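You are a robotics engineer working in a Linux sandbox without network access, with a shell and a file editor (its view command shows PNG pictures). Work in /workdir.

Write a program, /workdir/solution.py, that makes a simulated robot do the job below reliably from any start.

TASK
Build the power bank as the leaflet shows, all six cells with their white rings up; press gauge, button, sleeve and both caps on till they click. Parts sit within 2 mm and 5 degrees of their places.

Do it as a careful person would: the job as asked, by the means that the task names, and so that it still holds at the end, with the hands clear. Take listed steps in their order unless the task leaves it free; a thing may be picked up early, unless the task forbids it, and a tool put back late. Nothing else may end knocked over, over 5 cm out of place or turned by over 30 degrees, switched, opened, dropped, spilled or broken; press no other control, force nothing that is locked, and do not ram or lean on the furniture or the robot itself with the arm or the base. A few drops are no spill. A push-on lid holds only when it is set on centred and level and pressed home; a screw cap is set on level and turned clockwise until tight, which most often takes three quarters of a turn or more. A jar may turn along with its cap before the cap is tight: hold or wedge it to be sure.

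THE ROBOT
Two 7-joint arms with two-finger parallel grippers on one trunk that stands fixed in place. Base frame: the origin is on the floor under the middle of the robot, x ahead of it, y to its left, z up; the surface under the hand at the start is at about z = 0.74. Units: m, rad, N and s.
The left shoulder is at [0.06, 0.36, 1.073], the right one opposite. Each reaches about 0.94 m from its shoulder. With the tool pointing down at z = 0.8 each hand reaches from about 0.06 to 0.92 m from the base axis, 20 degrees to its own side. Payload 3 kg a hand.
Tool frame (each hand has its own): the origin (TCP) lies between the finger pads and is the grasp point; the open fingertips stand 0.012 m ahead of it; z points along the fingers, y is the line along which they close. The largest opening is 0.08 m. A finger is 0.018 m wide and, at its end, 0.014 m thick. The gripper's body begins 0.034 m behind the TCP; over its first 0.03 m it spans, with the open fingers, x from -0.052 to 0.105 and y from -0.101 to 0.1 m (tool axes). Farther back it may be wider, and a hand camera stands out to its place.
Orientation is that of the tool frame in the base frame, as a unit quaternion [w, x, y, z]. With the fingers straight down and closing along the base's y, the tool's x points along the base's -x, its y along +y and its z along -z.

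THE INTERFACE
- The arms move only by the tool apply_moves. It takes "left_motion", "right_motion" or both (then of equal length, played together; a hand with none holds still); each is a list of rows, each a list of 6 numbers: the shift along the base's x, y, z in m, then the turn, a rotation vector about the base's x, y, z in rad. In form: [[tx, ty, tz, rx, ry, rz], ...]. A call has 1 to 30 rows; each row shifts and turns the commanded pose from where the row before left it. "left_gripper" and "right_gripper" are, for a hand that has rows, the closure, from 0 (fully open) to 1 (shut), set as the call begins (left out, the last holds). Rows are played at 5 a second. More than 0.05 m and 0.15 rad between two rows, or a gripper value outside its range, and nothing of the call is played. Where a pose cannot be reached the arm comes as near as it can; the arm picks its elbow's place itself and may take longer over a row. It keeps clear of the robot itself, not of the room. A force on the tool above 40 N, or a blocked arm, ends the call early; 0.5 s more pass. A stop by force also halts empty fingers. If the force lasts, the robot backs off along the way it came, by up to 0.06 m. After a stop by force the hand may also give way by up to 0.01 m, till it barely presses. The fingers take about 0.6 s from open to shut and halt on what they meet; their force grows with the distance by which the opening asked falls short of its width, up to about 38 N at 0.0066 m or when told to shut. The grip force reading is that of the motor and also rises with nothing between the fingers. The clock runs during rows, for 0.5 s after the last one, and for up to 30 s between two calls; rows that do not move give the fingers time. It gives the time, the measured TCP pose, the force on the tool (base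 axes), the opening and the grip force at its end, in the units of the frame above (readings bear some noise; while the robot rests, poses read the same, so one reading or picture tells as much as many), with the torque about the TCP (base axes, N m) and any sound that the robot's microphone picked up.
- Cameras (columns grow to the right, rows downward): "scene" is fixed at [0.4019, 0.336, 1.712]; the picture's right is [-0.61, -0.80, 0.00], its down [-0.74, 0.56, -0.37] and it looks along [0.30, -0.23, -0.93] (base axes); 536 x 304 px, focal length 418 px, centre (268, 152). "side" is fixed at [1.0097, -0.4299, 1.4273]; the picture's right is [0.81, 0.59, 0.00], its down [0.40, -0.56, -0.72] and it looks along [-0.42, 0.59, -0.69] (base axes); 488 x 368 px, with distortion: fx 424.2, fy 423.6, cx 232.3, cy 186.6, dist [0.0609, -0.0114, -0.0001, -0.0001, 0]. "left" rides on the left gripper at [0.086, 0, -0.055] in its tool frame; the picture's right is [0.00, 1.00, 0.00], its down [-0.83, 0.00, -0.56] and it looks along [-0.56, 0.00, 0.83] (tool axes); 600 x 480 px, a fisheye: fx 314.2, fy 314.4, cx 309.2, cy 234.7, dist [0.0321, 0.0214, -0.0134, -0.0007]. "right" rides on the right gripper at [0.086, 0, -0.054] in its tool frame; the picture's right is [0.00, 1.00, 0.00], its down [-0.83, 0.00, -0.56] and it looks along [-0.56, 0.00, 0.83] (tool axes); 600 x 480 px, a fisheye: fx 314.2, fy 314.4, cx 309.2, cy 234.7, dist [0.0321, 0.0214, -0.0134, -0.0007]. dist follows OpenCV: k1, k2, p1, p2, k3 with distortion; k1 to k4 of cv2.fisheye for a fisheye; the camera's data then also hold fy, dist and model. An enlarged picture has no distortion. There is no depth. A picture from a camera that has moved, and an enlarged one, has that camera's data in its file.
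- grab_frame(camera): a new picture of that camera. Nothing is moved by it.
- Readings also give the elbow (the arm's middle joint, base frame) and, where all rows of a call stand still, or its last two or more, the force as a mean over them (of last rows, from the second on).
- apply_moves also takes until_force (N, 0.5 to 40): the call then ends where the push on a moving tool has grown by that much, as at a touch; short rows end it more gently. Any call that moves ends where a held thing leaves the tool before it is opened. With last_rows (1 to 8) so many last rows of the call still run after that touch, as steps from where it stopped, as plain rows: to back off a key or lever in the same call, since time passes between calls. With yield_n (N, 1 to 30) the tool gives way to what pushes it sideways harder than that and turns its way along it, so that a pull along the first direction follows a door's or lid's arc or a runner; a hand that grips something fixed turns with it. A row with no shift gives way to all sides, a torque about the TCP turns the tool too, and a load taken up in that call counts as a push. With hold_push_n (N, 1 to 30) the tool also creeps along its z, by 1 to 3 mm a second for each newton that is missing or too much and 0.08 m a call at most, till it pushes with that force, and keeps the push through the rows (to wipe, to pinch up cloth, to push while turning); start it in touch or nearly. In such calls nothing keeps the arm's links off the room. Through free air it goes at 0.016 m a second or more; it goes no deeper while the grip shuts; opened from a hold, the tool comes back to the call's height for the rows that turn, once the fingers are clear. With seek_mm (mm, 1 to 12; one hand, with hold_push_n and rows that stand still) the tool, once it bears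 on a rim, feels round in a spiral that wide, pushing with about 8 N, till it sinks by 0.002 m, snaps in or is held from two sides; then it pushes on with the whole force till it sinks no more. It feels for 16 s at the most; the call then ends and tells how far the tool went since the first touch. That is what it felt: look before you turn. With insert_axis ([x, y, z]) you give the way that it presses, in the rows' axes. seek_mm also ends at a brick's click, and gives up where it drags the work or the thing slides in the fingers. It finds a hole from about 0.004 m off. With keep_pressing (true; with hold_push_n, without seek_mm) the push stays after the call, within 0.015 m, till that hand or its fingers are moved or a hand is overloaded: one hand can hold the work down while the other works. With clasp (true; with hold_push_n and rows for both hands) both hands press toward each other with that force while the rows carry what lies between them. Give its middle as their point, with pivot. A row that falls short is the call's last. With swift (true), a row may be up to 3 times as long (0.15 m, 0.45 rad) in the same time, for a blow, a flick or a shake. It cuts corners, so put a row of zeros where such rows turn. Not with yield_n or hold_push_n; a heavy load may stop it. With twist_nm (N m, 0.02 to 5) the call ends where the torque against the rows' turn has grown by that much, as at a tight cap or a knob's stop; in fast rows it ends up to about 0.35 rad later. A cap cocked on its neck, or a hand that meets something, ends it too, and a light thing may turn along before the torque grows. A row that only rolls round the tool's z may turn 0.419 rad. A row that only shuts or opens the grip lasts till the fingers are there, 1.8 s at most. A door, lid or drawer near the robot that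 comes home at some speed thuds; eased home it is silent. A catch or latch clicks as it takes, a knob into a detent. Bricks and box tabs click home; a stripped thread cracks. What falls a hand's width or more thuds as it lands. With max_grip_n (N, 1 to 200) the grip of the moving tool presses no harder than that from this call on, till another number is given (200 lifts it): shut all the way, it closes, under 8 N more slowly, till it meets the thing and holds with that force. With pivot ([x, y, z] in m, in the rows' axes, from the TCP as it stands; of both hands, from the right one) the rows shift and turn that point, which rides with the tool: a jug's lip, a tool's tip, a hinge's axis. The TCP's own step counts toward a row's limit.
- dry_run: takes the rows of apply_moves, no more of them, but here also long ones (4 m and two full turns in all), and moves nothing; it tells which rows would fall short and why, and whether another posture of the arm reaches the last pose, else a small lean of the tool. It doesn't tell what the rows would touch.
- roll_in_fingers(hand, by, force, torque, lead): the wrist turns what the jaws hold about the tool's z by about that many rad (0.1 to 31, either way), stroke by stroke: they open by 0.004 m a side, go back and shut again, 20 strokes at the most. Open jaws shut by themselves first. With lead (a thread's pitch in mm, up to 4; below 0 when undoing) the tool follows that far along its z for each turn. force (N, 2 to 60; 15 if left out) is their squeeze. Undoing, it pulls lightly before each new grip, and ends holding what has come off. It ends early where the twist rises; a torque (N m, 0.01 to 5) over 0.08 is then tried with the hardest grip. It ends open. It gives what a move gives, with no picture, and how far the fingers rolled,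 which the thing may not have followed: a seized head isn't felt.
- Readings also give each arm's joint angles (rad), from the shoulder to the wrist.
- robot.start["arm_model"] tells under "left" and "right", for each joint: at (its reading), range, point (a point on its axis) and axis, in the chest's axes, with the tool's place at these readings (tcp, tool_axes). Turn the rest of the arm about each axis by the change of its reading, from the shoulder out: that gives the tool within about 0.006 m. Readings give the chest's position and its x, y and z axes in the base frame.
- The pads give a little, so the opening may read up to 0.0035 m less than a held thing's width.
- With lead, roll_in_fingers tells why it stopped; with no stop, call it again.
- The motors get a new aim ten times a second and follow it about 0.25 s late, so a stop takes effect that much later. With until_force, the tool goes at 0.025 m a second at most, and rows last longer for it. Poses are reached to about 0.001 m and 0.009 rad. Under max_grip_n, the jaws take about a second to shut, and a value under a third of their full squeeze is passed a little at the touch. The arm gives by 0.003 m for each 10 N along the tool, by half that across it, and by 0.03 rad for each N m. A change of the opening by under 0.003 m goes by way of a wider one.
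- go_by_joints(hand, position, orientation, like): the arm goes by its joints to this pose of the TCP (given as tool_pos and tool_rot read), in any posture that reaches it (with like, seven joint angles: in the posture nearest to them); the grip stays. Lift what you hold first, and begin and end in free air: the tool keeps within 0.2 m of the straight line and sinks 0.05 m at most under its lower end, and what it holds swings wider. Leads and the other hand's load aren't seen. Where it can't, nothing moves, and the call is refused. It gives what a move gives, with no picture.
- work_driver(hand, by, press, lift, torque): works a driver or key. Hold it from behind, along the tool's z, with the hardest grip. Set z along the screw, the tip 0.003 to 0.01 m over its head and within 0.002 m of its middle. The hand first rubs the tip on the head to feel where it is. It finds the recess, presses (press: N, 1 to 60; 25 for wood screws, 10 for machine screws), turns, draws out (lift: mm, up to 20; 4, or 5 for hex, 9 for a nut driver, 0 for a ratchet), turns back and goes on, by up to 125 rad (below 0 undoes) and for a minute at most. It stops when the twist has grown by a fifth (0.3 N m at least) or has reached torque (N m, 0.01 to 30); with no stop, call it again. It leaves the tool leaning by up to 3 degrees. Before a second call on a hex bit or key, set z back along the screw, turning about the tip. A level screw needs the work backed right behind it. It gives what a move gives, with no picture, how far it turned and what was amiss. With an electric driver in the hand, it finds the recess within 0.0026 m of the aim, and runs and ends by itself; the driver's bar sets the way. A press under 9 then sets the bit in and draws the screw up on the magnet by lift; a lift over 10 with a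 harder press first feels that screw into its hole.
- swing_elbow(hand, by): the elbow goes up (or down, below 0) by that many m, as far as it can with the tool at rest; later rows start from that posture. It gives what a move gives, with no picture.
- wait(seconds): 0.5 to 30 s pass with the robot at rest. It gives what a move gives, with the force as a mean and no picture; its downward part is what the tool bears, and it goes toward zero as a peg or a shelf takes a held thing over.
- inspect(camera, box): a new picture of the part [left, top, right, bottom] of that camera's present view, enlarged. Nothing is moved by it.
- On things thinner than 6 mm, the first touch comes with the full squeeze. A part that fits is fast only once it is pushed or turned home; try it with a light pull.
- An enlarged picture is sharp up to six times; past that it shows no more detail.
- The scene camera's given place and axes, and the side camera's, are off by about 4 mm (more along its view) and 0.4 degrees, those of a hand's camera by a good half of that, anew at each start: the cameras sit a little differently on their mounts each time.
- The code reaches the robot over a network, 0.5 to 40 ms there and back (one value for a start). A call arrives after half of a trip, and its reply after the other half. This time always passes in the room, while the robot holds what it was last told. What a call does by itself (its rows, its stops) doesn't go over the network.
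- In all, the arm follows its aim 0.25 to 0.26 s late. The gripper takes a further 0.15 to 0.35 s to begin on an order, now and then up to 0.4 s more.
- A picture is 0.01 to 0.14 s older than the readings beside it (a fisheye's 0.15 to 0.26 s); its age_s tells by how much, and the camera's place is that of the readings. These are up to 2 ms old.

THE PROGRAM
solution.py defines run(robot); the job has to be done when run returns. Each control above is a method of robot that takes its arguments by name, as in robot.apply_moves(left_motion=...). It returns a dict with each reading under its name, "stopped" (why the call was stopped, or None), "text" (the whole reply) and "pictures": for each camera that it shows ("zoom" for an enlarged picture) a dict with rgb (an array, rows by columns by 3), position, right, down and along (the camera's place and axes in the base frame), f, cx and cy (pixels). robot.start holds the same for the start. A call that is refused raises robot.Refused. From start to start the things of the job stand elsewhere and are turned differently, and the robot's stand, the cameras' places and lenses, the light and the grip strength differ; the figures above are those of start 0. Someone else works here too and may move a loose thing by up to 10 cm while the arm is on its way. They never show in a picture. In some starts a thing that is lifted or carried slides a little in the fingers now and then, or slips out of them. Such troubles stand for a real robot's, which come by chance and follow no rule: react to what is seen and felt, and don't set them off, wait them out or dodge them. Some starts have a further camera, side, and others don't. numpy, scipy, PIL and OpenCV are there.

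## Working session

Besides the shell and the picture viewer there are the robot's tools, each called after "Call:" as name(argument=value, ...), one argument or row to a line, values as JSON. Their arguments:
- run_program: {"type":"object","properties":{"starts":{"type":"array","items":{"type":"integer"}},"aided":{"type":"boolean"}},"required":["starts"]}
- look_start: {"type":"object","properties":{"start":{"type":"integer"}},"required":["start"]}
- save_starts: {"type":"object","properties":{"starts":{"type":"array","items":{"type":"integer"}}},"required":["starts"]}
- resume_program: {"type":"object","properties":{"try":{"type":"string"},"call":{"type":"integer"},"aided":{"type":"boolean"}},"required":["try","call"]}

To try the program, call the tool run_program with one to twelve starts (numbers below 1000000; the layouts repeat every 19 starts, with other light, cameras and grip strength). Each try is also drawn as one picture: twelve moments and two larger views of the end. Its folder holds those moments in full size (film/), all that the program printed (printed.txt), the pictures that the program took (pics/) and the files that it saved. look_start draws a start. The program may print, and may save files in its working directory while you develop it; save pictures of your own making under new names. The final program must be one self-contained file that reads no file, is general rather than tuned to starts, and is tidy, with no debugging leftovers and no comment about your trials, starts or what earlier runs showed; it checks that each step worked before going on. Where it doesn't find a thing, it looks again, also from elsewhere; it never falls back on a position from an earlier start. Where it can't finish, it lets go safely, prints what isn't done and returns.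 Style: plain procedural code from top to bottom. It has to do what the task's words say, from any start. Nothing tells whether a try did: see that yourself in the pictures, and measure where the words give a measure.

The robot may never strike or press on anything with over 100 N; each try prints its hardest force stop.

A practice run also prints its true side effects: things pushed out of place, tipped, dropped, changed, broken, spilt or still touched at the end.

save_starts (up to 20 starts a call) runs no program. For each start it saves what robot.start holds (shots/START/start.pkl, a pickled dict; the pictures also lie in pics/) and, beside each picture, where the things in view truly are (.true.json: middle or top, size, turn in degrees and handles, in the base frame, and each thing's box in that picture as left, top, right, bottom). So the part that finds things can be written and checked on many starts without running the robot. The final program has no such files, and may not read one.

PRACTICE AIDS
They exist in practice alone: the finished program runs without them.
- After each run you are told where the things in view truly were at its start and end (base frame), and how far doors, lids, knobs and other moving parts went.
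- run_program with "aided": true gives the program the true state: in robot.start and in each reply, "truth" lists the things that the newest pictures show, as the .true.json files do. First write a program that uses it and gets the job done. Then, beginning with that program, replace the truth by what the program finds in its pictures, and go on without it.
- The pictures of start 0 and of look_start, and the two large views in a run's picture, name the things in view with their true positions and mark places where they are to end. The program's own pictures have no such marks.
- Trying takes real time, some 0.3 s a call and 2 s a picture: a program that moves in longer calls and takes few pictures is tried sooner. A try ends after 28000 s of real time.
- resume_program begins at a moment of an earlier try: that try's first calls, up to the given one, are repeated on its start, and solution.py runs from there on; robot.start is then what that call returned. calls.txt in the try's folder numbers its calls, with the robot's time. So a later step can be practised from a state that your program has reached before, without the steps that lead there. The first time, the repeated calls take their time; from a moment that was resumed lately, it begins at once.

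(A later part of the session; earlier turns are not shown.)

```bash
cd /workdir; cat src/p5*.py
```

```text
# ---------------------------------------------------------------- the heights of what stands on the table

GROUND_LOW, GROUND_SIZE, GROUND_PITCH = np.array([0.36, -0.45]), (500, 860), 1.5 * MM


def ground_cells(points):
    return np.clip(((points[..., :2] - GROUND_LOW) / GROUND_PITCH).astype(int), 0, np.array(GROUND_SIZE) - 1)


def ground(things):
    """A map of the greatest height of these things over each place of the table."""
    heights = np.full(GROUND_SIZE, TABLE_Z, np.float32)
    for thing in things:
        points, reach = cloud(thing), 7 if "tray" in thing["name"] else 18
        cells = ground_cells(points)
        low, high = cells.min(0), cells.max(0) + 1
        patch = np.zeros(high - low + 4 * reach, np.float32)
        np.maximum.at(patch, tuple((cells - low + 2 * reach).T), points[:, 2].astype(np.float32))
        patch = cv2.morphologyEx(patch, cv2.MORPH_CLOSE, np.ones((2 * reach + 1, 2 * reach + 1)))
        window = heights[low[0]:high[0], low[1]:high[1]]
        np.maximum(window, patch[2 * reach:-2 * reach, 2 * reach:-2 * reach], out=window)
    return heights


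def widened(heights, margin):
    size = 2 * round(margin / GROUND_PITCH) + 1
    return cv2.dilate(heights, cv2.getStructuringElement(cv2.MORPH_ELLIPSE, (size, size)))


def heights_at(heights, points):
    cells = ground_cells(points)
    return heights.take(cells[..., 0] * GROUND_SIZE[1] + cells[..., 1])


# ---------------------------------------------------------------- finding the things on the table

FIELD_LOW, FIELD_SIZE, FIELD_PITCH = np.array([0.48, -0.32]), (264, 512), 2 * MM
LEVELS = TABLE_Z + MM * np.arange(1, 90, 4)
EDGE_WAYS = np.arange(6) * np.pi / 6
FLOORS = [0, 5, 13]
SURE = 0.6
ALIKE = [{"cell tray", "board tray"}, {"grey", "foot", "top cap"}]
TWINS = {"top cap": [(0, 0, 180)], "blue": [(0, 0, 180)], "gauge": [(90, 0, 0), (180, 0, 0), (270, 0, 0)]}

# For each kind of thing: how many there are, how often it looks the same in a turn about its z,
# the heights (mm) over the table at which it is sought, and the turns (degrees about x, about y) in which it may rest.
KINDS = {
    "cell tray": (1, 1, [0], [(0, 0)]),
    "board tray": (1, 1, [0], [(0, 0)]),
    "leaflet": (1, 1, [0], [(59, 0)]),
    "sleeve": (1, 2, [0, 5], [(0, 0), (90, 0), (0, 90)]),
    "cell": (6, 0, [0, 5], [(0, 0), (22, 0), (45, 0), (68, 0), (90, 0), (180, 0)]),
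    "red": (1, 2, FLOORS, [(0, 0)]),
    "blue": (1, 1, FLOORS, [(0, 0)]),
    "yellow": (1, 2, FLOORS, [(0, 0)]),
    "green": (1, 2, FLOORS, [(0, 0)]),
    "button": (1, 0, [0, 5], [(0, 0), (90, 0)]),
    "grey": (1, 2, [0, 5], [(0, 0)]),
    "foot": (1, 2, [0, 5], [(0, 0)]),
    "top cap": (1, 1, [0, 5], [(0, 0)]),
    "gauge": (1, 2, [0, 5], [(0, 0), (90, 0), (180, 0), (0, 90)]),
    "dust cap": (1, 2, [0, 5], [(0, 0), (90, 0), (62, 0), (115, 0), (0, 65), (0, 115)]),
}
SQUARELY = {"cell tray": 0, "board tray": 0, "leaflet": -np.pi / 2}


def white_balance(views):
    """The colour cast of a camera, from the bright and least green of what it sees on the table."""
    spots = grid(np.arange(0.58, 0.86, 0.005), np.arange(-0.25, 0.6, 0.005), [TABLE_Z])
    logs = np.log(np.vstack([sample(view, pixels_of(view, spots))[framed(view, pixels_of(view, spots))] for view in views]))
    logs = logs[logs.mean(1) > np.median(logs.mean(1)) - 0.3]
    pale = logs @ [1, -2, 1]
    logs = logs[pale > np.quantile(pale, 0.8)]
    return np.median(logs - logs.mean(1, keepdims=True), 0)


def flatten(view):
    """The view's colours and edges as seen from above, on the plane of the table, and the corner of that map."""
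    camera = camera_of(view)
    rays = np.c_[(grid([0, 1], [0, 1]) * view["rgb"].shape[1::-1] - view["centre"]) / view["f"], np.ones(4)] @ camera[:3, :3].T
    ends = camera[:2, 3] + rays[:, :2] * (camera[2, 3] - TABLE_Z) / np.maximum(-rays[:, 2:], 0.2)
    low = np.maximum(ends.min(0), FIELD_LOW - 0.05)
    size = (np.minimum(ends.max(0), FIELD_LOW + np.array(FIELD_SIZE) * FIELD_PITCH + 0.1) - low) // FIELD_PITCH
    xs, ys = [start + (np.arange(3 * count) - 1) * FIELD_PITCH / 3 for start, count in zip(low, size)]
    pixels = pixels_of(view, grid(xs, ys, [TABLE_Z])).reshape(len(xs), len(ys), 2)
    colours = sample(view, pixels)
    mixed = np.log(colours) @ EDGE_MIX
    dx, dy = cv2.Sobel(mixed, -1, 0, 1) / 4, cv2.Sobel(mixed, -1, 1, 0) / 4
    cosine, sine = np.sum(dy * dy - dx * dx, -1), -2 * np.sum(dx * dy, -1)
    power = np.hypot(cosine, sine) + 1e-9
    gain = 255 * np.clip(np.sqrt(np.sqrt(power)) / 0.5 - 0.4, 0, 1) / power
    edges = [gain * np.maximum(cosine * float(np.cos(2 * way)) + sine * float(np.sin(2 * way)), 0) for way in EDGE_WAYS]
    shown = framed(view, pixels)
    maps = [*LOOKS.take(colour_codes(view, colours), 1), *[cv2.dilate(edge.astype(np.uint8), np.ones((3, 3))) for edge in edges]]
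    return np.dstack([cv2.resize(each * shown, None, fx=1 / 3, fy=1 / 3, interpolation=cv2.INTER_AREA) for each in maps]), low


def paint(mask, things, place):
    """Clears the mask where the things show; of a tray, only its edges. Place gives the cells of points."""
    for thing in things:
        if "tray" in thing["name"]:
            for cell in place(out_of(thing["pose"], thing["shape"]["outline"]))[:, ::-1].round().astype(int).tolist():
                cv2.circle(mask, cell, 2, 0, -1)
        else:
            hull = cv2.convexHull(place(cloud(thing))[:, ::-1].round().astype(np.int32))
            cv2.polylines(cv2.fillConvexPoly(mask, hull, 0), [hull], True, 0, 3)
    return mask


def build_field(views, explained=(), levels=LEVELS):
    """For each level over the table, each colour and each way of an edge: a map of how much all views show it.

    What the explained things account for is left out.
    """
    flats = []
    for view in views:
        if "flat" not in view:
            view["flat"] = flatten(view)
        (flat, low), eye = view["flat"], camera_of(view)[:3, 3]
        mask = paint(np.ones(flat.shape[:2], np.uint8), explained, lambda points: (
            eye[:2] - low + (points - eye)[:, :2] * (eye[2] - TABLE_Z) / np.maximum(eye[2] - points[:, 2:], 0.02)) / FIELD_PITCH)
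        flats.append((flat * mask[..., None], low, eye))
    field = np.zeros((len(LEVELS) + 1, len(COLOURS) + len(EDGE_WAYS), *FIELD_SIZE), np.uint8)
    for maps, level in zip(field, levels):
        total = np.zeros((*FIELD_SIZE, len(maps)), np.uint16)
        for flat, low, eye in flats:
            scale = (eye[2] - level) / (eye[2] - TABLE_Z)
            corner = (eye[:2] + (low - eye[:2]) * scale - FIELD_LOW) / FIELD_PITCH
            first = np.clip(corner, 0, FIELD_SIZE).astype(int)
            last = np.clip(corner + np.array(flat.shape[:2]) * scale, first, FIELD_SIZE).astype(int)
            if (last > first).all():
                warp = np.c_[scale * np.eye(2), (corner - first)[::-1]]
                total[first[0]:last[0], first[1]:last[1]] += cv2.warpAffine(flat, warp, tuple((last - first)[::-1].tolist()))
        maps[:] = np.moveaxis(total * (15 / np.maximum(total[..., :1], 500).astype(np.float32)) + 0.5, 2, 0)
    return field


def some(points, count):
    return points[RANDOM.permutation(len(points))[:count]]


def pattern(thing):
    """What a resting thing shows from above.

    These are its edge points across and along, each with its way, then its faces with their colours, and a ring round it.
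    """
    shape, frame, eye = thing["shape"], thing["pose"], np.array([0.001, 0.001, 50.0])
    marks = edge_marks_from(thing, eye)
    marks = marks[first_met(thing, eye, out_of(frame, marks[:, 0] + 2.5 * shape["pitch"] * marks[:, 2])) == 0]
    ways = marks[:, 1] @ frame[:3, :3].T
    edges = np.c_[out_of(frame, marks[:, 0]), np.arctan2(ways[:, 1], ways[:, 0])][norm(ways[:, :2]) > 0.45]
    across = np.abs(np.sin(edges[:, 3])) < 0.7
    faces = np.c_[out_of(frame, shape["skin"]), shape["colours"]][shape["normals"] @ frame[2, :3] > -0.3]
    covers = first_met(thing, eye, faces[:, :3] + MM * UP)
    shown = (covers == 0) | (covers == faces[:, 3]) | (norm(shape["half"]) < shape["height"] / 4)
    faces = faces[shown & (faces[:, 3] != COLOURS.index("metal"))]
    ring = faces[:, :3] + (4 * MM + shape["radius"] / 10) * unit(RANDOM.normal(size=(len(faces), 3)) * [1, 1, 0])
    ring = ring[first_met(thing, eye, ring, 1.1) == 0]
    return [some(points[points[:, 2] < LEVELS[-1] - 5 * MM], 33) for points in (edges[across], edges[~across], faces, ring)]


def field_sum(field, points, channels, weight):
    """For each place of the field, the weighted mean of the channels at these points round it, in 12000ths."""
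    count = FIELD_SIZE[0] * FIELD_SIZE[1]
    x, y = np.round(points[:, :2] / FIELD_PITCH).astype(int).T
    starts = ((np.abs(points[:, 2:3] - LEVELS).argmin(1) * field.shape[1] + channels) * FIELD_SIZE[0] + x) * FIELD_SIZE[1] + y
    scores = np.zeros(count, np.int16)
    for group in np.array_split(starts, len(starts) // 17 + 1):
        total = np.zeros(count, np.uint8)
        for start in group:
            total += field.ravel()[start:start + count]
        scores += total * np.int16(round(800 * weight / max(len(points), 1)))
    return scores.reshape(FIELD_SIZE)


def pattern_scores(field, name, across, along, faces, ring):
    """The score of a pattern at each place of the field."""
    sides = []
    for edges in (across, along):
        ways = np.round(edges[:, 3] / EDGE_WAYS[1]).astype(int)
        sides.append(field_sum(field, edges, len(COLOURS) + ways % 6, 1.0)
                     + field_sum(field, edges[::3], len(COLOURS) + (ways[::3] + 3) % 6, -0.5))
    scores = np.minimum(*sides) // 4 * 3 + np.maximum(*sides) // 4
    own, table = int(np.median(faces[:, 3])), COLOURS.index("table")
    if name in SQUARELY:
        return scores + field_sum(field, faces, table, -0.5) + field_sum(field, ring, table, 0.5)
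    if own > table:
        return scores + field_sum(field, faces, faces[:, 3].astype(int), 1.0) + field_sum(field, ring, own, -0.5)
    scores += field_sum(field, faces, faces[:, 3].astype(int), 0.4)
    return scores if COLOURS[own] == "white" else scores + field_sum(field, ring, own, -0.15)


def resting(name, rotation, floor):
    """A thing with this rotation on a floor of that height, its middle over the origin."""
    thing = new_thing(name, pose(rotation=rotation))
    thing["pose"][:3, 3] = np.r_[-middle(thing)[:2], floor - cloud(thing)[:, 2].min()]
    return thing


def guesses(field, name, rest, floors):
    """Poses in which the field shows a thing of this kind that rests that way, the likeliest first."""
    count, symmetry = KINDS[name][:2]
    thing = resting(name, turn(np.radians([*rest, 0])), TABLE_Z)
    patterns, found = pattern(thing), []
    span = 2 * np.pi / (max(symmetry, 1) if rest[0] % 180 == rest[1] == 0 else 1)
    steps = 1 if symmetry == 0 and rest[0] % 180 == 0 else int(span * norm(cloud(thing)[:, :2]).max() / (3.5 * MM)) + 1
    yaws = SQUARELY[name] + np.radians(np.arange(-12, 13)) if name in SQUARELY else np.arange(steps) * span / steps
    for sector in np.array_split(yaws, 1 if name in SQUARELY else min(len(yaws), round(span / 1.6))):
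        frames = [pose([0, 0, floor * MM], yawed(yaw)) for yaw in sector for floor in floors]
        scores = []
        for frame in frames:
            across, along, faces, ring = [np.c_[out_of(frame, points[:, :3]), points[:, 3:]] for points in patterns]
            twist = [0, 0, 0, np.arctan2(frame[1, 0], frame[0, 0])]
            scores.append(pattern_scores(field, name, across + twist, along + twist, faces, ring))
        best = np.max(scores, 0)
        for _ in range(count + 5):
            cell = np.unravel_index(best.argmax(), FIELD_SIZE)
            frame = frames[np.argmax([each[cell] for each in scores])] @ thing["pose"]
            found.append((best[cell] / 12000, shifted(frame, [*(FIELD_LOW + np.array(cell) * FIELD_PITCH), 0])))
            cv2.circle(best, (int(cell[1]), int(cell[0])), int(thing["shape"]["half"].min() / FIELD_PITCH) + 2, 0, -1)
    found.sort(key=lambda each: -each[0])
    return found


def clashes(thing, things):
    """Whether one of the things, of much the same colour, already takes this one's place."""
    for each in things:
        if each["name"] == thing["name"] or any({each["name"], thing["name"]} <= group for group in ALIKE):
            for inner, outer in ((thing, each), (each, thing)):
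                box = outer["shape"]["corners"][-1] - outer["shape"]["middle"]
                if (np.abs(into(outer["pose"], middle(inner)) - outer["shape"]["middle"]) < box + 7 * MM).all():
                    return True
    return False


def views_of(thing, views):
    return [view for view in views if framed(view, pixels_of(view, cloud(thing)[::9])).mean() > 0.05]


def turned_over(thing, angles):
    """The thing's pose after a turn (degrees) about its own middle."""
    centre = pose(thing["shape"]["middle"])
    return thing["pose"] @ centre @ pose(rotation=turn(np.radians(angles))) @ inverse(centre)


def choose_pose(thing, frames, views, radii, things):
    """Of the thing's pose and these others, takes the one whose edges the views confirm best."""
    twins = [dict(thing, pose=frame) for frame in [thing["pose"], *frames]]
    scores = np.array([refine([twin], views, radii, without(things, thing), tries=20) for twin in twins])
    evidence = (scores - 0.6 * scores.max()) * [twin["marks"] * (1 + 0.03 * twin["pose"][2, 2]) for twin in twins]
    thing["pose"] = twins[np.argmax(evidence)]["pose"]


def find_ring(cell, views, things):
    """Turns a cell's pose so that its top is the end where a ring stands out round the middle."""
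    angles = np.arange(16) * np.pi / 8
    circles = np.vstack([np.c_[np.cos(angles), np.sin(angles), 0 * angles] * radius * MM for radius in (5.4, 1.8)])
    contrasts = cell.setdefault("contrasts", [[], []])
    for end, way in enumerate((-1, 1)):
        points, outward = out_of(cell["pose"], circles + end * cell["shape"]["height"] * UP), way * cell["pose"][:3, 2]
        for view in views:
            if unit(camera_of(view)[:3, 3] - points[0]) @ outward > 0.35 \
                    and in_sight(view, points + MM * outward, without(things, cell)).all():
                light = np.log(sample(view, pixels_of(view, points))[:, 1])
                contrasts[end].append(np.median(light[:16]) - np.median(light[16:]))
    bottom, top = [np.ptp([0, *each]) if each else 0.2 for each in contrasts]
    if bottom > top and (bottom > 0.2 or len(contrasts[1]) > 1):
        cell["pose"] = turned_over(cell, (180, 0, 0))
        contrasts.reverse()


def tell_sides(thing, views, radii, things):
    """Settles which way round a thing lies that looks much the same both ways."""
    if thing["name"] == "cell":
        find_ring(thing, views, things)
    elif thing["name"] in TWINS:
        choose_pose(thing, [turned_over(thing, angles) for angles in TWINS[thing["name"]]], views, radii, things)


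def laid_flat(thing, things):
    """The thing as it would lie on the table or a tray, or None if it is far from that."""
    frame, centre = thing["pose"], middle(thing)
    axis = np.argmax(np.abs(frame[2, :3]))
    normal = frame[:3, axis] * np.sign(frame[2, axis])
    if KINDS[thing["name"]][1] == 0 and axis != 2:
        normal = unit(UP - frame[:3, 2] * frame[2, 2])
    rotation = turn(swing(normal, UP))
    flat = dict(thing, pose=pose(centre - rotation @ centre, rotation) @ frame)
    floors = heights_at(ground([each for each in things if "tray" in each["name"]]), cloud(flat) * 0.75 + centre / 4)
    drop = cloud(flat)[:, 2].min() - np.quantile(floors, 0.8)
    if normal[2] < 0.9 or abs(drop) > 8 * MM:
        return None
    return dict(flat, pose=shifted(flat["pose"], -drop * UP))


def locate(thing, views, radii, things, slack=LOOSE):
    """Fits a thing to the views: as lying flat, unless they speak clearly against that."""
    score = refine([thing], views, radii, things, slack)
    flat = laid_flat(thing, things)
    flat_score = refine([flat], views, radii, without(things, thing), LEVEL) if flat else 0.0
    thing["flat"] = flat_score > 0.88 * score
    if thing["flat"]:
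        thing["pose"], score = flat["pose"], flat_score
    return score


def best_apart(tried, things, count):
    """The best of the tried things that clash neither with each other nor with the things."""
    chosen = []
    for thing in sorted(tried, key=lambda each: -each["score"]):
        if len(chosen) < count and not clashes(thing, things + chosen):
            chosen.append(thing)
    return chosen


def find_kind(field, views, name, count, things):
    tried, sure = [], []
    slack = LEVEL if name in SQUARELY else LOOSE
    for rest in KINDS[name][3]:
        found = [(likeness, new_thing(name, frame)) for likeness, frame in guesses(field, name, rest, KINDS[name][2])]
        for likeness, thing in [each for each in found if not clashes(each[1], things + sure)][:count + 3]:
            if clashes(thing, sure):
                continue
            seen = views_of(thing, views)
            edges = refine([thing], seen, (7, 5, 3.5, 3), things + sure, slack, every=2 - (name in SQUARELY))
            doubts = sum(kind == name and norm(place - middle(thing)) < 0.01 for kind, place in STATE["mistakes"])
            thing["score"] = edges * likeness * 0.6 ** doubts
            tried.append(thing)
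            sure = best_apart([each for each in tried if each["score"] > SURE], things, count)
            if len(sure) == count:
                return sure
    return best_apart(tried, things, count)


def find_things(views, field, known):
    """All the things that the views show, beside those that are known."""
    things = list(known)
    for name, (count, *_) in KINDS.items():
        count -= sum(thing["name"] == name for thing in known)
        if count <= 0:
            continue
        if name in ("top cap", "gauge", "dust cap"):
            field = build_field(views, things, LEVELS[:9])
        for thing in find_kind(field, views, name, count, things):
            if name not in SQUARELY:
                locate(thing, views_of(thing, views), (5, 3, 2.5), things)
                tell_sides(thing, views_of(thing, views), (4, 3), things)
            if name in SQUARELY or thing["score"] > (0.25 if name in ("button", "cell") else 0.1):
                things.append(thing)
    return things


def find_stack(views, field):
    """Finds what has been built, near its last place or else wherever its top part shows."""
    stack, tried = STATE["stack"], []
    top = [thing for thing in stack if thing["name"] not in ("cell", "gauge", "button", "dust cap")][-1]
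    height = (top["pose"][2, 3] - stack[0]["pose"][2, 3]) / MM
    for frame in [top["pose"]] + [each[1] for each in guesses(field, top["name"], (0, 0), [height, height + 5])[:4]]:
        for twist in (0, np.pi):
            change = frame @ pose(rotation=yawed(twist)) @ inverse(top["pose"])
            group = [dict(thing, pose=change @ thing["pose"]) for thing in stack]
            tried.append((refine(group, views_of(group[0], views), (7, 5, 3.5, 3), slack=LEVEL, every=2), group))
        if tried[0][0] > 0.4:
            break
    scores = [score + 0.05 * (number == 0) for number, (score, _) in enumerate(tried)]
    for thing, found in zip(stack, tried[np.argmax(scores)][1]):
        thing["pose"] = found["pose"]


def photograph_table(hand, columns):
    """Pictures of the table in front of this arm from three sides, from other places at each survey."""
    views, offset = [], 0.025 * np.sin(STATE["surveys"] * np.array([2.0, 1.3, 0.0]))
    for (x, y), yaw, order in (((0.76, 0.1), -1.4, 1), ((0.6, 0.0), 0.0, -1), ((0.75, -0.1), 1.25, 1)):
        for column in columns[::order]:
            rotation = yawed(yaw) @ DOWN
            frame = pose([x, column + y, 1.055] + offset - rotation @ STATE["mount"][hand][:3, 3], rotation)
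            while strain(hand, frame) >= 1 and frame[0, 3] > 0.5:
                frame = shifted(frame, [-0.01, 0, 0])
            move(hand, [[frame]])
            views += [shoot(hand, grid(row + np.array([-0.125, 0, 0.125]), column + np.array([-0.13, 0, 0.13]), [TABLE_Z]))
                      for row in (0.635, 0.865)]
    move(hand, [[HOME[hand]]])
    if hand not in STATE["white"]:
        STATE["white"][hand] = white_balance(views)
    return views


def survey():
    views = photograph_table("right", [-0.16]) + photograph_table("left", [0.08, 0.32, 0.56])
    field = build_field(views)
    if STATE["stack"]:
        find_stack(views, field)
    STATE.update(things=find_things(views, field, STATE["stack"]), unsure=False, surveys=STATE["surveys"] + 1)
```

```bash
cd /workdir; cat src/p2*.py src/p4*.py
```

```text
# ---------------------------------------------------------------- the shapes of the parts

def slab(width, length, radius, bottom, top, colour, at=(0, 0)):
    """A prism with rounded corners. One without a colour is cut out of those before it."""
    return (*at, width, length, radius, bottom, top, colour)


def disc(diameter, bottom, top, colour, at=(0, 0)):
    return slab(diameter, diameter, diameter / 2, bottom, top, colour, at)


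CELL_PLACES = grid([-10.5, 10.5], [-21.0, 0.0, 21.0])
PIN_PLACES = grid([0.0], [-10.5, 10.5])
POCKET_PLACES = grid([-92.0, -30.0], [-60.0, -2.0, 56.0])
SWITCH_PLACE, PORT_PLACE = (0, -23), (0, 23)

SLABS = {
    "foot": [slab(52.2, 73.2, 6, 0, 4, "black"), slab(48, 69, 4, 4, 10, "black"), slab(44.7, 65.7, 2.3, 3, 10, None)],
    "green": [slab(44, 65, 2.2, 0, 1.6, "green")] + [disc(10, 1.6, 1.9, "metal", at) for at in CELL_PLACES],
    "grey": [slab(44, 65, 2.2, 0, 11.6, "grey")] + [disc(18.9, 1.6, 11.6, None, at) for at in CELL_PLACES]
            + [disc(12, 0, 1.6, None, at) for at in CELL_PLACES],
    "cell": [disc(14, 0, 0.6, "metal"), disc(18.3, 0.6, 64.1, "purple"), disc(14, 64.1, 64.6, "white"),
             disc(7.8, 64.6, 64.9, "metal")],
    "red": [slab(44, 65, 2.2, 0, 9.6, "red")] + [disc(18.8, 0, 8, None, at) for at in CELL_PLACES]
           + [disc(12, 8, 9.6, None, at) for at in CELL_PLACES] + [disc(2.9, 9.6, 15.2, "red", at) for at in PIN_PLACES],
    "yellow": [slab(43, 64, 2.2, 0, 1.1, "yellow")] + [slab(8, 54, 0, 1.1, 1.2, "metal", (x, 0)) for x in (-10.5, 10.5)]
              + [disc(3.8, 0, 1.1, None, at) for at in PIN_PLACES],
    "blue": [slab(43, 64, 2.2, 0, 1.6, "blue"), slab(29.2, 15.2, 0, 1.6, 3.6, "black"), slab(26.7, 12.7, 0, 1.6, 3.6, None),
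             slab(15.4, 8, 0, 1.6, 12.7, "metal", PORT_PLACE), slab(12.8, 5.4, 0, 1.6, 12.7, None, PORT_PLACE),
             slab(6, 6, 0, 1.6, 4.6, "metal", SWITCH_PLACE), disc(3.4, 4.6, 6.2, "black", SWITCH_PLACE),
             slab(7, 7, 0, 1.6, 5.1, "black", (-14, -23))] + [disc(3.8, 0, 1.6, None, at) for at in PIN_PLACES],
    "gauge": [slab(26, 12, 0.5, 0, 10, "white"), slab(25, 11, 0, 9.8, 10, "black")]
             + [slab(3.6, 5, 0, 9.8, 10, "metal", (x, 0)) for x in (-8.1, -2.7, 2.7, 8.1)],
    "button": [disc(10.3, 0.2, 3.8, "orange"), disc(10, 3.8, 9.8, "orange"), disc(8.7, 9.8, 10.6, "orange")],
    "sleeve": [slab(52.3, 73.3, 6.2, 0, 80, "teal"), slab(48.75, 69.85, 3.8, 0, 80, None)],
    "top cap": [slab(48, 69, 4, 0, 4, "black"), slab(52.2, 73.2, 6, 4, 8, "black"), disc(11.4, 0, 8, None, SWITCH_PLACE),
                slab(27.4, 13.4, 1, 0, 8, None), slab(16.7, 9.3, 1, 0, 8, None, PORT_PLACE)],
    "dust cap": [slab(12, 4.8, 0.5, 0, 6.5, "white"), slab(19, 12, 2.7, 6.5, 9, "white"),
                 slab(12, 4, 1.3, 9, 17.2, "white")],
    "cell tray": [slab(260, 230, 6, 0, 5, "white"), slab(31.5, 52, 1, 5, 14, "pink", (75, -75))]
                 + [slab(25, 25, 4, 5, 18, "white", at) for at in POCKET_PLACES]
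                 + [slab(19.2, 19.2, 1, 5, 18, None, at) for at in POCKET_PLACES],
    "board tray": [slab(260, 230, 6, 0, 5, "white"), slab(31.5, 52, 1, 5, 14, "pink", (-75, 75)),
                   slab(31.5, 52, 1, 5, 14, "pink", (-75, -2)), slab(19, 11.6, 1, 5, 15, "pink", (71, -88)),
                   slab(13, 5.7, 0, 5, 15, None, (71, -88))],
    "leaflet": [slab(420, 300, 0, 0, 4, "white")],
}
COLOURS = ["air", "black", "grey", "white", "metal", "table", "green", "purple", "red", "yellow", "blue", "orange",
           "teal", "pink"]
SHAPES = {}
FINGER_EDGES = [[(8.85, 9.37, -5.82), (8.73, 9.34, 8.08)], [(8.85, 1, -5.82), (8.85, 8, -5.82)],
                [(-8.54, 1, -5.97), (-8.54, 8, -5.97)], [(8.85, 7.95, -6.21), (-8.75, 7.81, -6.37)],
                [(8.31, 1, 9.67), (8.31, 9, 9.67)]]


def outline(piece, spacing):
    """Points round a slab, with the outward normal at each."""
    x, y, width, length, radius = piece[:5]
    corners = np.array([(1, 1), (-1, 1), (-1, -1), (1, -1)]) * [width / 2 - radius, length / 2 - radius]
    points, normals = [], []
    for quarter in range(4):
        count = int(round(radius * np.pi / 2 / spacing + (0.5 if radius > 1 else 0)))
        angles = (quarter + (np.arange(count) + 0.5) / max(count, 1)) * np.pi / 2
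        side = corners[(quarter + 1) % 4] - corners[quarter]
        steps = int(round(norm(side) / spacing))
        angles = np.r_[angles, np.full(steps, (quarter + 1) * np.pi / 2)]
        along = np.r_[np.zeros(count), (np.arange(steps) + 0.5) / max(steps, 1)]
        normals.append(np.c_[np.cos(angles), np.sin(angles)])
        points.append(corners[quarter] + radius * normals[-1] + along[:, None] * side)
    return np.vstack(points) + [x, y], np.vstack(normals)


def stuff(shape, points):
    """The number of the colour of what lies at these points of a shape's own frame; 0 for air."""
    layers = shape["layers"]
    column, row = [np.clip((points[..., axis] + shape["half"][axis]) / shape["pitch"] + 1, 0, layers.shape[axis + 1] - 1).astype(int)
                   for axis in (0, 1)]
    return layers.take((np.searchsorted(shape["levels"], points[..., 2]) * layers.shape[1] + column) * layers.shape[2] + row)


def build_layers(pieces):
    sizes = np.array([piece[:7] for piece in pieces], float)
    half = (np.abs(sizes[:, :2]) + sizes[:, 2:4] / 2).max(0)
    levels, pitch = np.unique(sizes[:, 5:7]), max(0.1, half.max() / 400)
    xs, ys = [(np.arange(int(2 * side / pitch) + 4) - 0.5) * pitch - side for side in half]
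    layers = np.zeros((len(levels) + 1, len(xs), len(ys)), np.uint8)
    for x, y, width, length, radius, bottom, top, colour in pieces:
        beyond_x = np.maximum(np.abs(xs - x) - width / 2 + radius, 0)[:, None]
        beyond_y = np.maximum(np.abs(ys - y) - length / 2 + radius, 0)[None]
        within = np.hypot(beyond_x, beyond_y) <= radius
        for layer in layers[np.searchsorted(levels, bottom) + 1:np.searchsorted(levels, top) + 1]:
            layer[within] = COLOURS.index(colour or "air")
    return {"layers": layers, "levels": levels * MM, "pitch": pitch * MM, "half": half * MM, "height": levels[-1] * MM}


def build_rims(shape, pieces, spacing):
    """Points on the level edges: their places, their directions, and the way into the air from each.

    A direction is the longer the better its kind of edge can be seen.
    """
    rims = []
    for piece in pieces:
        points, normals = outline(piece, spacing)
        for z in piece[5:7]:
            place = np.c_[points, np.full(len(points), z)] * MM
            ways = np.array([np.c_[normals * out, np.full(len(points), up)] for out in (-1, 1) for up in (-1, 1)])
            around = stuff(shape, place + ways * [2 * shape["pitch"], 2 * shape["pitch"], 0.05 * MM])
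            level = (around[0] == around[2]) & (around[1] == around[3])
            upright = (around[0] == around[1]) & (around[2] == around[3])
            airy = around == 0
            keep = airy.any(0) & ~level & ~upright
            plain = (airy.sum(0) == 1) & ((around == around.max(0)) | airy).all(0)
            trust = np.where(plain, 0.15, np.where(airy[1] & airy[3], 1.0, 0.4))[:, None]
            rims.append(np.stack([place, trust * np.c_[-normals[:, 1], normals[:, 0], np.zeros(len(points))],
                                  unit((ways * airy[..., None]).sum(0))], 1)[keep])
    return np.vstack(rims)


def build_skin(shape, pieces, spacing):
    """Points spread over the faces: their places, their normals and their colours."""
    xs, ys = [np.linspace(-side, side, 2 * max(2, int(2 * side / spacing)) + 1)[1::2] for side in shape["half"] / MM]
    places = [grid(xs, ys, shape["levels"] / MM)]
    normals = [np.tile(UP, (len(places[0]), 1))]
    for piece in pieces:
        points, ways = outline(piece, spacing)
        for z in np.linspace(*piece[5:7], 2 * round((piece[6] - piece[5]) / spacing + 0.2) + 1)[1::2]:
            places.append(np.c_[points, np.full(len(points), z)])
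            normals.append(np.c_[ways, np.zeros(len(points))])
    places, normals = np.vstack(places) * MM, np.vstack(normals)
    step = normals * [2 * shape["pitch"], 2 * shape["pitch"], 0.05 * MM]
    behind, ahead = stuff(shape, places - step), stuff(shape, places + step)
    keep = (behind == 0) != (ahead == 0)
    return places[keep], (normals * np.where(ahead == 0, 1, -1)[:, None])[keep], np.maximum(behind, ahead)[keep]


def build_posts(pieces, spacing):
    """The rounded upright corners, which show as edges where the line of sight grazes them."""
    posts = []
    for x, y, width, length, radius, bottom, top, colour in pieces:
        heights = np.linspace(bottom, top, 2 * int((top - bottom) / spacing) + 1)[1::2]
        quarters = [(0, 0)] if width == length == 2 * radius else [(1, 1), (-1, 1), (-1, -1), (1, -1)]
        if colour and top - bottom > 2.5:
            posts += [[(x + a * (width / 2 - radius)) * MM, (y + b * (length / 2 - radius)) * MM, z * MM,
                       radius * MM, a, b, side] for a, b in quarters for z in heights for side in (-1, 1)]
    return np.array(posts).reshape(-1, 7)


def build_shape(pieces):
    shape = build_layers(pieces)
    spacing = max(shape["half"].max() * 2, shape["height"]) / MM / 40
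    shape["rims"] = build_rims(shape, pieces, spacing)
    shape["posts"] = build_posts(pieces, spacing)
    shape["skin"], shape["normals"], shape["colours"] = build_skin(shape, pieces, 2 * spacing)
    shape["outline"] = build_rims(shape, pieces, 2.5)[:, 0]
    shape["cloud"] = np.vstack([shape["outline"], build_skin(shape, pieces, np.clip(spacing, 3.5, 7))[0]])
    shape["corners"] = grid([-1, 1], [-1, 1], [0, 1]) * [*shape["half"], shape["height"]]
    shape["middle"] = shape["corners"].mean(0)
    shape["radius"] = norm(shape["corners"][0] - shape["middle"])
    return shape


def new_thing(name, frame):
    if name not in SHAPES:
        SHAPES[name] = build_shape(SLABS[name])
    return {"name": name, "pose": frame, "shape": SHAPES[name]}


def without(things, *left_out):
    return [thing for thing in things if not any(thing is each for each in left_out)]


def middle(thing):
    return out_of(thing["pose"], thing["shape"]["middle"])


def corners(thing):
    return out_of(thing["pose"], thing["shape"]["corners"])


def cloud(thing):
    return out_of(thing["pose"], thing["shape"]["cloud"])


def gripper_boxes(gap):
    """The gripper as boxes in the tool frame, each as its low and its high corner; y counts both ways."""
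    side = gap / 2 / MM
    return MM * np.array([[(-9, side, -8), (9, side + 14, 12)], [(-10.5, side, -20), (10.5, side + 20, -8)],
                          [(-10.5, side, -36), (10.5, side + 26, -20)], [(-24, -1, -42), (24, 102, -34)],
                          [(-33, -1, -110), (33, 103, -42)], [(-54, -1, -90), (-24, 18, -44)],
                          [(24, -1, -110), (112, 18, -46)], [(-48, -1, -260), (48, 48, -90)]])


def box_distance(boxes, points):
    """How far points of the tool frame lie outside the nearest of these boxes; below zero within one."""
    x, y, z = points[..., 0], np.abs(points[..., 1]), points[..., 2]
    nearest = np.full(x.shape, np.inf)
    for low, high in boxes:
        beyond = np.maximum(np.maximum(np.maximum(low[0] - x, x - high[0]), np.maximum(low[1] - y, y - high[1])),
                            np.maximum(low[2] - z, z - high[2]))
        nearest = np.minimum(nearest, beyond)
    return nearest


# ---------------------------------------------------------------- fitting shapes to pictures

RAY_STEPS = 0.5 - 0.5 * np.cos(np.pi * (np.arange(72) + 0.7) / 72.4)
EDGE_BINS = np.arange(-9, 10)
EDGE_KERNEL = np.exp(-0.5 * ((EDGE_BINS[2:-2, None] - np.arange(-40, 41) / 4) / 1.1) ** 2).astype(np.float32)
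EDGE_MIX = np.array([[1 / 3, 1 / 3, 1 / 3], [1.2, -1.2, 0], [0.7, 0.7, -1.4]], np.float32).T

# How far a pose may be off before a fit: along x, y and z, then about them. The last two are in the tool's axes.
LOOSE = (10 * MM, 10 * MM, 5 * MM, 0.2, 0.2, 0.3)
NEAR = (4 * MM, 4 * MM, 1 * MM, 0.05, 0.05, 0.1)
LEVEL = (10 * MM, 10 * MM, 0.02 * MM, 0.0005, 0.0005, 0.3)
STEADY = (1 * MM, 1 * MM, 0.05 * MM, 0.001, 0.001, 0.02)
ASKEW = (2 * MM, 2 * MM, 3 * MM, 0.1, 0.1, 0.05)
IN_GRIP = (0.7 * MM, 0.4 * MM, 0.3 * MM, 0.015, 0.025, 0.02)
SLID = (4 * MM, 0.4 * MM, 4 * MM, 0.03, 0.15, 0.03)

HUES = {"table": (166, 40, 0.06), "green": (178, 16, 0.24), "purple": (-70, 24, 0.11), "red": (33, 14, 0.38),
        "yellow": (82, 12, 0.36), "blue": (-112, 17, 0.27), "orange": (62, 13, 0.33), "teal": (-150, 18, 0.22),
        "pink": (10, 15, 0.14)}
CHROMA = np.array([[1, -1, 0] / np.sqrt(2), [1, 1, -2] / np.sqrt(6)], np.float32).T


def colour_table():
    """How much each colour looks like each of COLOURS, by its two chroma values and its brightness."""
    a, b, light = grid(np.arange(-96, 97) / 64, np.arange(-96, 97) / 64, np.arange(-12, 4) / 4).T
    hue, depth = np.arctan2(b, a), np.hypot(a, b)
    plain = 1 / (1 + (depth / 0.14) ** 4)
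    looks = {"air": np.ones(len(a)), "black": plain * np.clip(-light / 0.9, 0.3, 1), "metal": 0.5 + plain / 2,
             "grey": plain * np.clip(-light / 0.3, 0.4, 1), "white": np.clip(1.7 + light, 0, 1) / (1 + (depth / 0.08) ** 4)}
    for name, (centre, width, least) in HUES.items():
        looks[name] = np.exp(-(wrapped(hue - np.radians(centre)) / np.radians(width)) ** 4) * depth ** 4 / (depth ** 4 + least ** 4)
    looks["table"] = looks["table"] * (1 - looks["green"]) * np.clip(2.2 + light, 0, 1)
    return (255 * np.array([looks[name] for name in COLOURS])).astype(np.uint8)


LOOKS = colour_table()


def colour_codes(view, colours):
    """The columns of LOOKS for colours of this view."""
    if "light" not in view:
        view["light"] = np.log(np.quantile(view["rgb"][::8, ::8, 1], 0.9) + 10)
    logs = np.log(colours) - STATE["white"].get(view["hand"], 0)
    chroma = np.clip(logs @ CHROMA * 64 + 96.5, 0, 192).astype(int)
    return (chroma[..., 0] * 193 + chroma[..., 1]) * 16 + np.clip((logs.mean(-1) - view["light"]) * 4 + 12.5, 0, 15).astype(int)


def camera_of(view):
    return view["tool"] @ STATE["mount"][view["hand"]]


def pixels_of(view, points):
    local = into(camera_of(view), points)
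    return view["centre"] + view["f"] * local[..., :2] / np.maximum(local[..., 2:], 1e-3)


def framed(view, pixels):
    return ((pixels > 3) & (pixels < np.array(view["rgb"].shape[1::-1]) - 4)).all(-1)


def sample(view, pixels, level=0):
    """The picture's colours at these pixels, a little above zero, from a copy halved that many times."""
    if "pyramid" not in view:
        view["pyramid"] = [cv2.GaussianBlur((view["rgb"].astype(np.uint16) + 10) * 128, (0, 0), 0.8)]
    while len(view["pyramid"]) <= level:
        view["pyramid"].append(cv2.pyrDown(view["pyramid"][-1]))
    where = (pixels / 2 ** level).astype(np.float32).reshape(len(pixels), -1, 2)
    found = cv2.remap(view["pyramid"][level], where, None, cv2.INTER_LINEAR, borderMode=cv2.BORDER_REPLICATE)
    return found.reshape(*pixels.shape[:-1], 3).astype(np.float32) / 128


def crossing(low, high, start, spans, reach):
    """Where lines from a start enter and leave a box, in shares of their spans."""
    near, far = (low - start) / (spans + 1e-12), (high - start) / (spans + 1e-12)
    near, far = np.minimum(near, far).T, np.maximum(near, far).T
    return np.maximum(np.maximum(near[0], near[1]), np.maximum(near[2], 0)), \
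        np.minimum(np.minimum(far[0], far[1]), np.minimum(far[2], reach))


def first_met(thing, eye, points, reach=1.0):
    """The colour that each line from the eye meets first in the thing, going that many times as far as its point."""
    start = into(thing["pose"], eye)
    spans = into(thing["pose"], points) - start
    enter, leave = crossing(*thing["shape"]["corners"][[0, -1]], start, spans, reach)
    near, met = enter < leave, np.zeros(len(points), int)
    if near.any():
        parts = enter[near, None] + (leave - enter)[near, None] * RAY_STEPS
        found = stuff(thing["shape"], np.moveaxis(start[:, None, None] + parts * spans[near].T[..., None], 0, 2))
        met[near] = found[np.arange(len(found)), np.argmax(found > 0, 1)]
    return met


def in_sight(view, points, things):
    """Which points lie within the picture, hidden neither by the things nor by the fingers."""
    seen, eye = framed(view, pixels_of(view, points)), camera_of(view)[:3, 3]
    if not seen.any():
        return seen
    centre = points[seen].mean(0)
    extent, ahead = norm(points[seen] - centre).max(), unit(centre - eye)
    for thing in things:
        offset = middle(thing) - eye
        if seen.any() and norm(offset - ahead * (offset @ ahead)) < extent + thing["shape"]["radius"]:
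            seen[seen] = first_met(thing, eye, points[seen]) == 0
    start = into(view["tool"], eye)
    spans = into(view["tool"], points) - start
    for low, high in gripper_boxes(view["gap"])[:4]:
        for side in ([1, 1, 1], [1, -1, 1]):
            enter, leave = crossing(low - 0.7 * MM, high + 0.7 * MM, start * side, spans * side, 1.0)
            seen &= enter > leave
    return seen


def finger_marks(view):
    ends = np.array(FINGER_EDGES) * MM + [0, view["gap"] / 2, 0]
    ends = np.vstack([ends, ends * [1, -1, 1]])
    marks = np.array([(start + part * (end - start), unit(end - start))
                      for start, end in ends for part in np.linspace(0.1, 0.9, 20)])
    return marks[framed(view, pixels_of(view, marks[:, 0]))]


def edge_marks_from(thing, eye):
    """The thing's edge points as seen from there, with their directions and the ways into the air, in its own frame."""
    posts = thing["shape"]["posts"]
    to_eye = into(thing["pose"], eye)[:2] - posts[:, :2]
    graze = np.arccos(np.minimum(posts[:, 3] / norm(to_eye), 1))
    angles = np.arctan2(to_eye[:, 1], to_eye[:, 0]) + posts[:, 6] * graze
    ways = np.c_[np.cos(angles), np.sin(angles), np.zeros(len(posts))]
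    upright = np.stack([posts[:, :3] + posts[:, 3:4] * ways, np.tile(UP, (len(posts), 1)), ways], 1)
    return np.vstack([thing["shape"]["rims"], upright[(ways[:, :2] * posts[:, 4:6] >= 0).all(1) & (graze > 0.3)]])


def edge_marks(thing, view, others=(), every=1):
    """The visible edge points of a thing and their directions, in its own frame."""
    if thing["name"] == "fingers":
        return finger_marks(view)
    marks = edge_marks_from(thing, camera_of(view)[:3, 3])[::every]
    lifted = out_of(thing["pose"], marks[:, 0] + 2.5 * thing["shape"]["pitch"] * marks[:, 2])
    return marks[in_sight(view, lifted, [thing] + without(others, thing)), :2]


def edge_lines(frame, marks, view):
    """For edge marks: their places in the camera's frame, their pixels and the normals of their edges there."""
    relative = inverse(camera_of(view)) @ frame
    local, along = out_of(relative, marks[:, 0]), marks[:, 1] @ relative[:3, :3].T
    flat = local[:, :2] / local[:, 2:]
    runs = unit(along[:, :2] - flat * along[:, 2:])
    return local, view["centre"] + view["f"] * flat, np.c_[-runs[:, 1], runs[:, 0]]


def edge_sides(thing, marks, view):
    """The colours that should show on the two sides of each marked edge; 0 where the thing itself doesn't show."""
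    if thing["name"] == "fingers":
        return np.zeros((2, len(marks)), int)
    local, _, normals = edge_lines(thing["pose"], marks, view)
    step = np.c_[normals, np.zeros(len(marks))] * np.maximum(0.4 * MM, 1.5 * local[:, 2:] / view["f"])
    camera = camera_of(view)
    return np.array([first_met(thing, camera[:3, 3], out_of(camera, local + side * step), 3) for side in (-1, 1)])


def side_match(codes, sides):
    """How well the colours on both sides of each place of a profile fit those that should show there."""
    match = 1.0
    for way, own, beyond in ((-1, *sides), (1, *sides[::-1])):
        foreign = (own == 0) & (beyond >= COLOURS.index("green"))
        looks = np.where(foreign[:, None], 255 - LOOKS[beyond[:, None], codes], LOOKS[own[:, None], codes]) / 255
        near, far = [looks[:, np.clip(np.arange(2, len(EDGE_BINS) - 2) + way * bins, 0, len(EDGE_BINS) - 1)] for bins in (2, 4)]
        match = match * (0.3 + 0.7 * np.maximum(near, 0.8 * far))
    return match


def edge_peaks(thing, marks, sides, view, step, centre):
    """Looks across each marked edge in steps of that length for the picture's edges.

    Gives their strengths, their places in steps, and how many steps each mark moves with a shift
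    of the thing and with a turn about that centre.
    """
    local, pixels, normals = edge_lines(thing["pose"], marks, view)
    stride = np.maximum(step * view["f"] / local[:, 2], 0.6)
    level = int(np.clip(np.log2(np.median(stride) / 0.8), 0, 4))
    profile = sample(view, pixels[:, None] + EDGE_BINS[:, None] * (normals * stride[:, None])[:, None], level)
    slope = norm((profile[:, 2:] - profile[:, :-2]) / profile.mean(1, keepdims=True) @ EDGE_MIX)
    before, at, after = slope[:, :-2], slope[:, 1:-1], slope[:, 2:]
    contrast = norm(np.log(profile[:, 3:-1] / profile[:, 1:-3]) @ EDGE_MIX)
    strengths = ((at > before) & (at >= after)) * np.clip(np.sqrt(contrast) / 0.35 - 0.4, 0, 1.6)
    strengths *= side_match(colour_codes(view, profile), sides)
    places = EDGE_BINS[2:-2] + np.clip(0.5 * (before - after) / np.minimum(before - 2 * at + after, -1e-6), -0.5, 0.5)
    camera = camera_of(view)
    gradient = np.c_[normals, -np.sum(normals * local[:, :2], 1) / local[:, 2]] @ camera[:3, :3].T
    rates = np.c_[gradient, np.cross(out_of(camera, local) - centre, gradient)]
    return strengths, places, norm(marks[:, 1:2]), rates * (view["f"] / local[:, 2] / stride)[:, None]


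def best_change(strengths, places, trust, rates, prior, expected, tries):
    """The change of pose that lays the marks on the strongest edges, sought from several beginnings."""
    support, pull = strengths @ EDGE_KERNEL, (strengths * places) @ EDGE_KERNEL
    share, firsts = trust[:, 0] * min(1, 150 / trust.sum()), np.arange(len(rates)) * 81
    weight = share[:, None] / (support + 0.5)
    support, weight, pull = [each.astype(np.float32).ravel() for each in (support, weight * support, weight * pull)]
    spread = np.linalg.cholesky(np.linalg.inv(rates.T @ rates / len(rates) + 4 * prior))
    changes = RANDOM.normal(size=(tries, 6)) * np.linspace(0, 1.6, tries)[:, None] @ spread.T
    products = (rates[:, :, None] * rates[:, None]).reshape(-1, 36)
    for _ in range(7):
        bins = np.clip(changes @ (4 * rates.T) + 40.5, 0, 80).astype(int) + firsts
        certainty = (weight.take(bins) @ products).reshape(-1, 6, 6)
        changes = np.linalg.solve(certainty + prior, (pull.take(bins) @ rates + prior @ expected)[..., None])[..., 0]
    found = support.take(bins)
    strain = np.sum((changes - expected) @ prior * (changes - expected), 1) / 2
    best = np.argmax(found @ share - strain)
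    return changes[best], float(np.minimum(found[best], 1) @ share / share.sum())


def refine(group, views, radii, others=(), slack=LOOSE, axes=np.eye(3), every=1, tries=40):
    """Fits a rigid group of things to the pictures and gives the share of its visible edges that they confirm.

    Each radius (mm) is one round of search. The slack tells how far the pose may be off, along and about the axes.
    """
    prior = np.kron(np.eye(2), axes.T) / np.array(slack)[:, None]
    moved, score, group[0]["marks"] = np.zeros(6), 0.0, 0.0
    for number, radius in enumerate(radii):
        if number % 2 == 0:
            sights = [(thing, edge_marks(thing, view, group + without(others, *group), every), view)
                      for thing in group for view in views]
            sights = [(thing, marks, edge_sides(thing, marks, view), view)
                      for thing, marks, view in sights if len(marks) * every >= 12]
        if not sights:
            return 0.0
        centre = middle(group[0])
        peaks = [np.vstack(each) for each in zip(*[edge_peaks(*sight, radius * MM / 6, centre) for sight in sights])]
        change, score = best_change(*peaks, prior.T @ prior, -moved, tries)
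        rotation = turn(change[3:])
        for thing in group:
            thing["pose"] = pose(centre + change[:3] - rotation @ centre, rotation) @ thing["pose"]
        group[0]["marks"] = peaks[2].sum()
        moved += change
    return score


def fit_mount(hand, views):
    """Corrects the camera's mount by where it sees the open fingers."""
    fingers = {"name": "fingers", "pose": np.eye(4), "shape": {"middle": np.zeros(3)}}
    views = [dict(view, tool=np.eye(4), gap=0.08) for view in views]
    score = refine([fingers], views, (7, 5, 3, 1.5, 0.7, 0.4), slack=[2.5 * MM] * 3 + [0.003] * 3, tries=150)
    STATE["mount"][hand] = inverse(fingers["pose"]) @ STATE["mount"][hand]
    return score


def calibrate(hand):
    return fit_mount(hand, [shoot(hand, out_of(tool(hand), grid([-12, 12], [34 * side, 58 * side], [-9, 14]) * MM))
                            for side in (-1, 1)])
```

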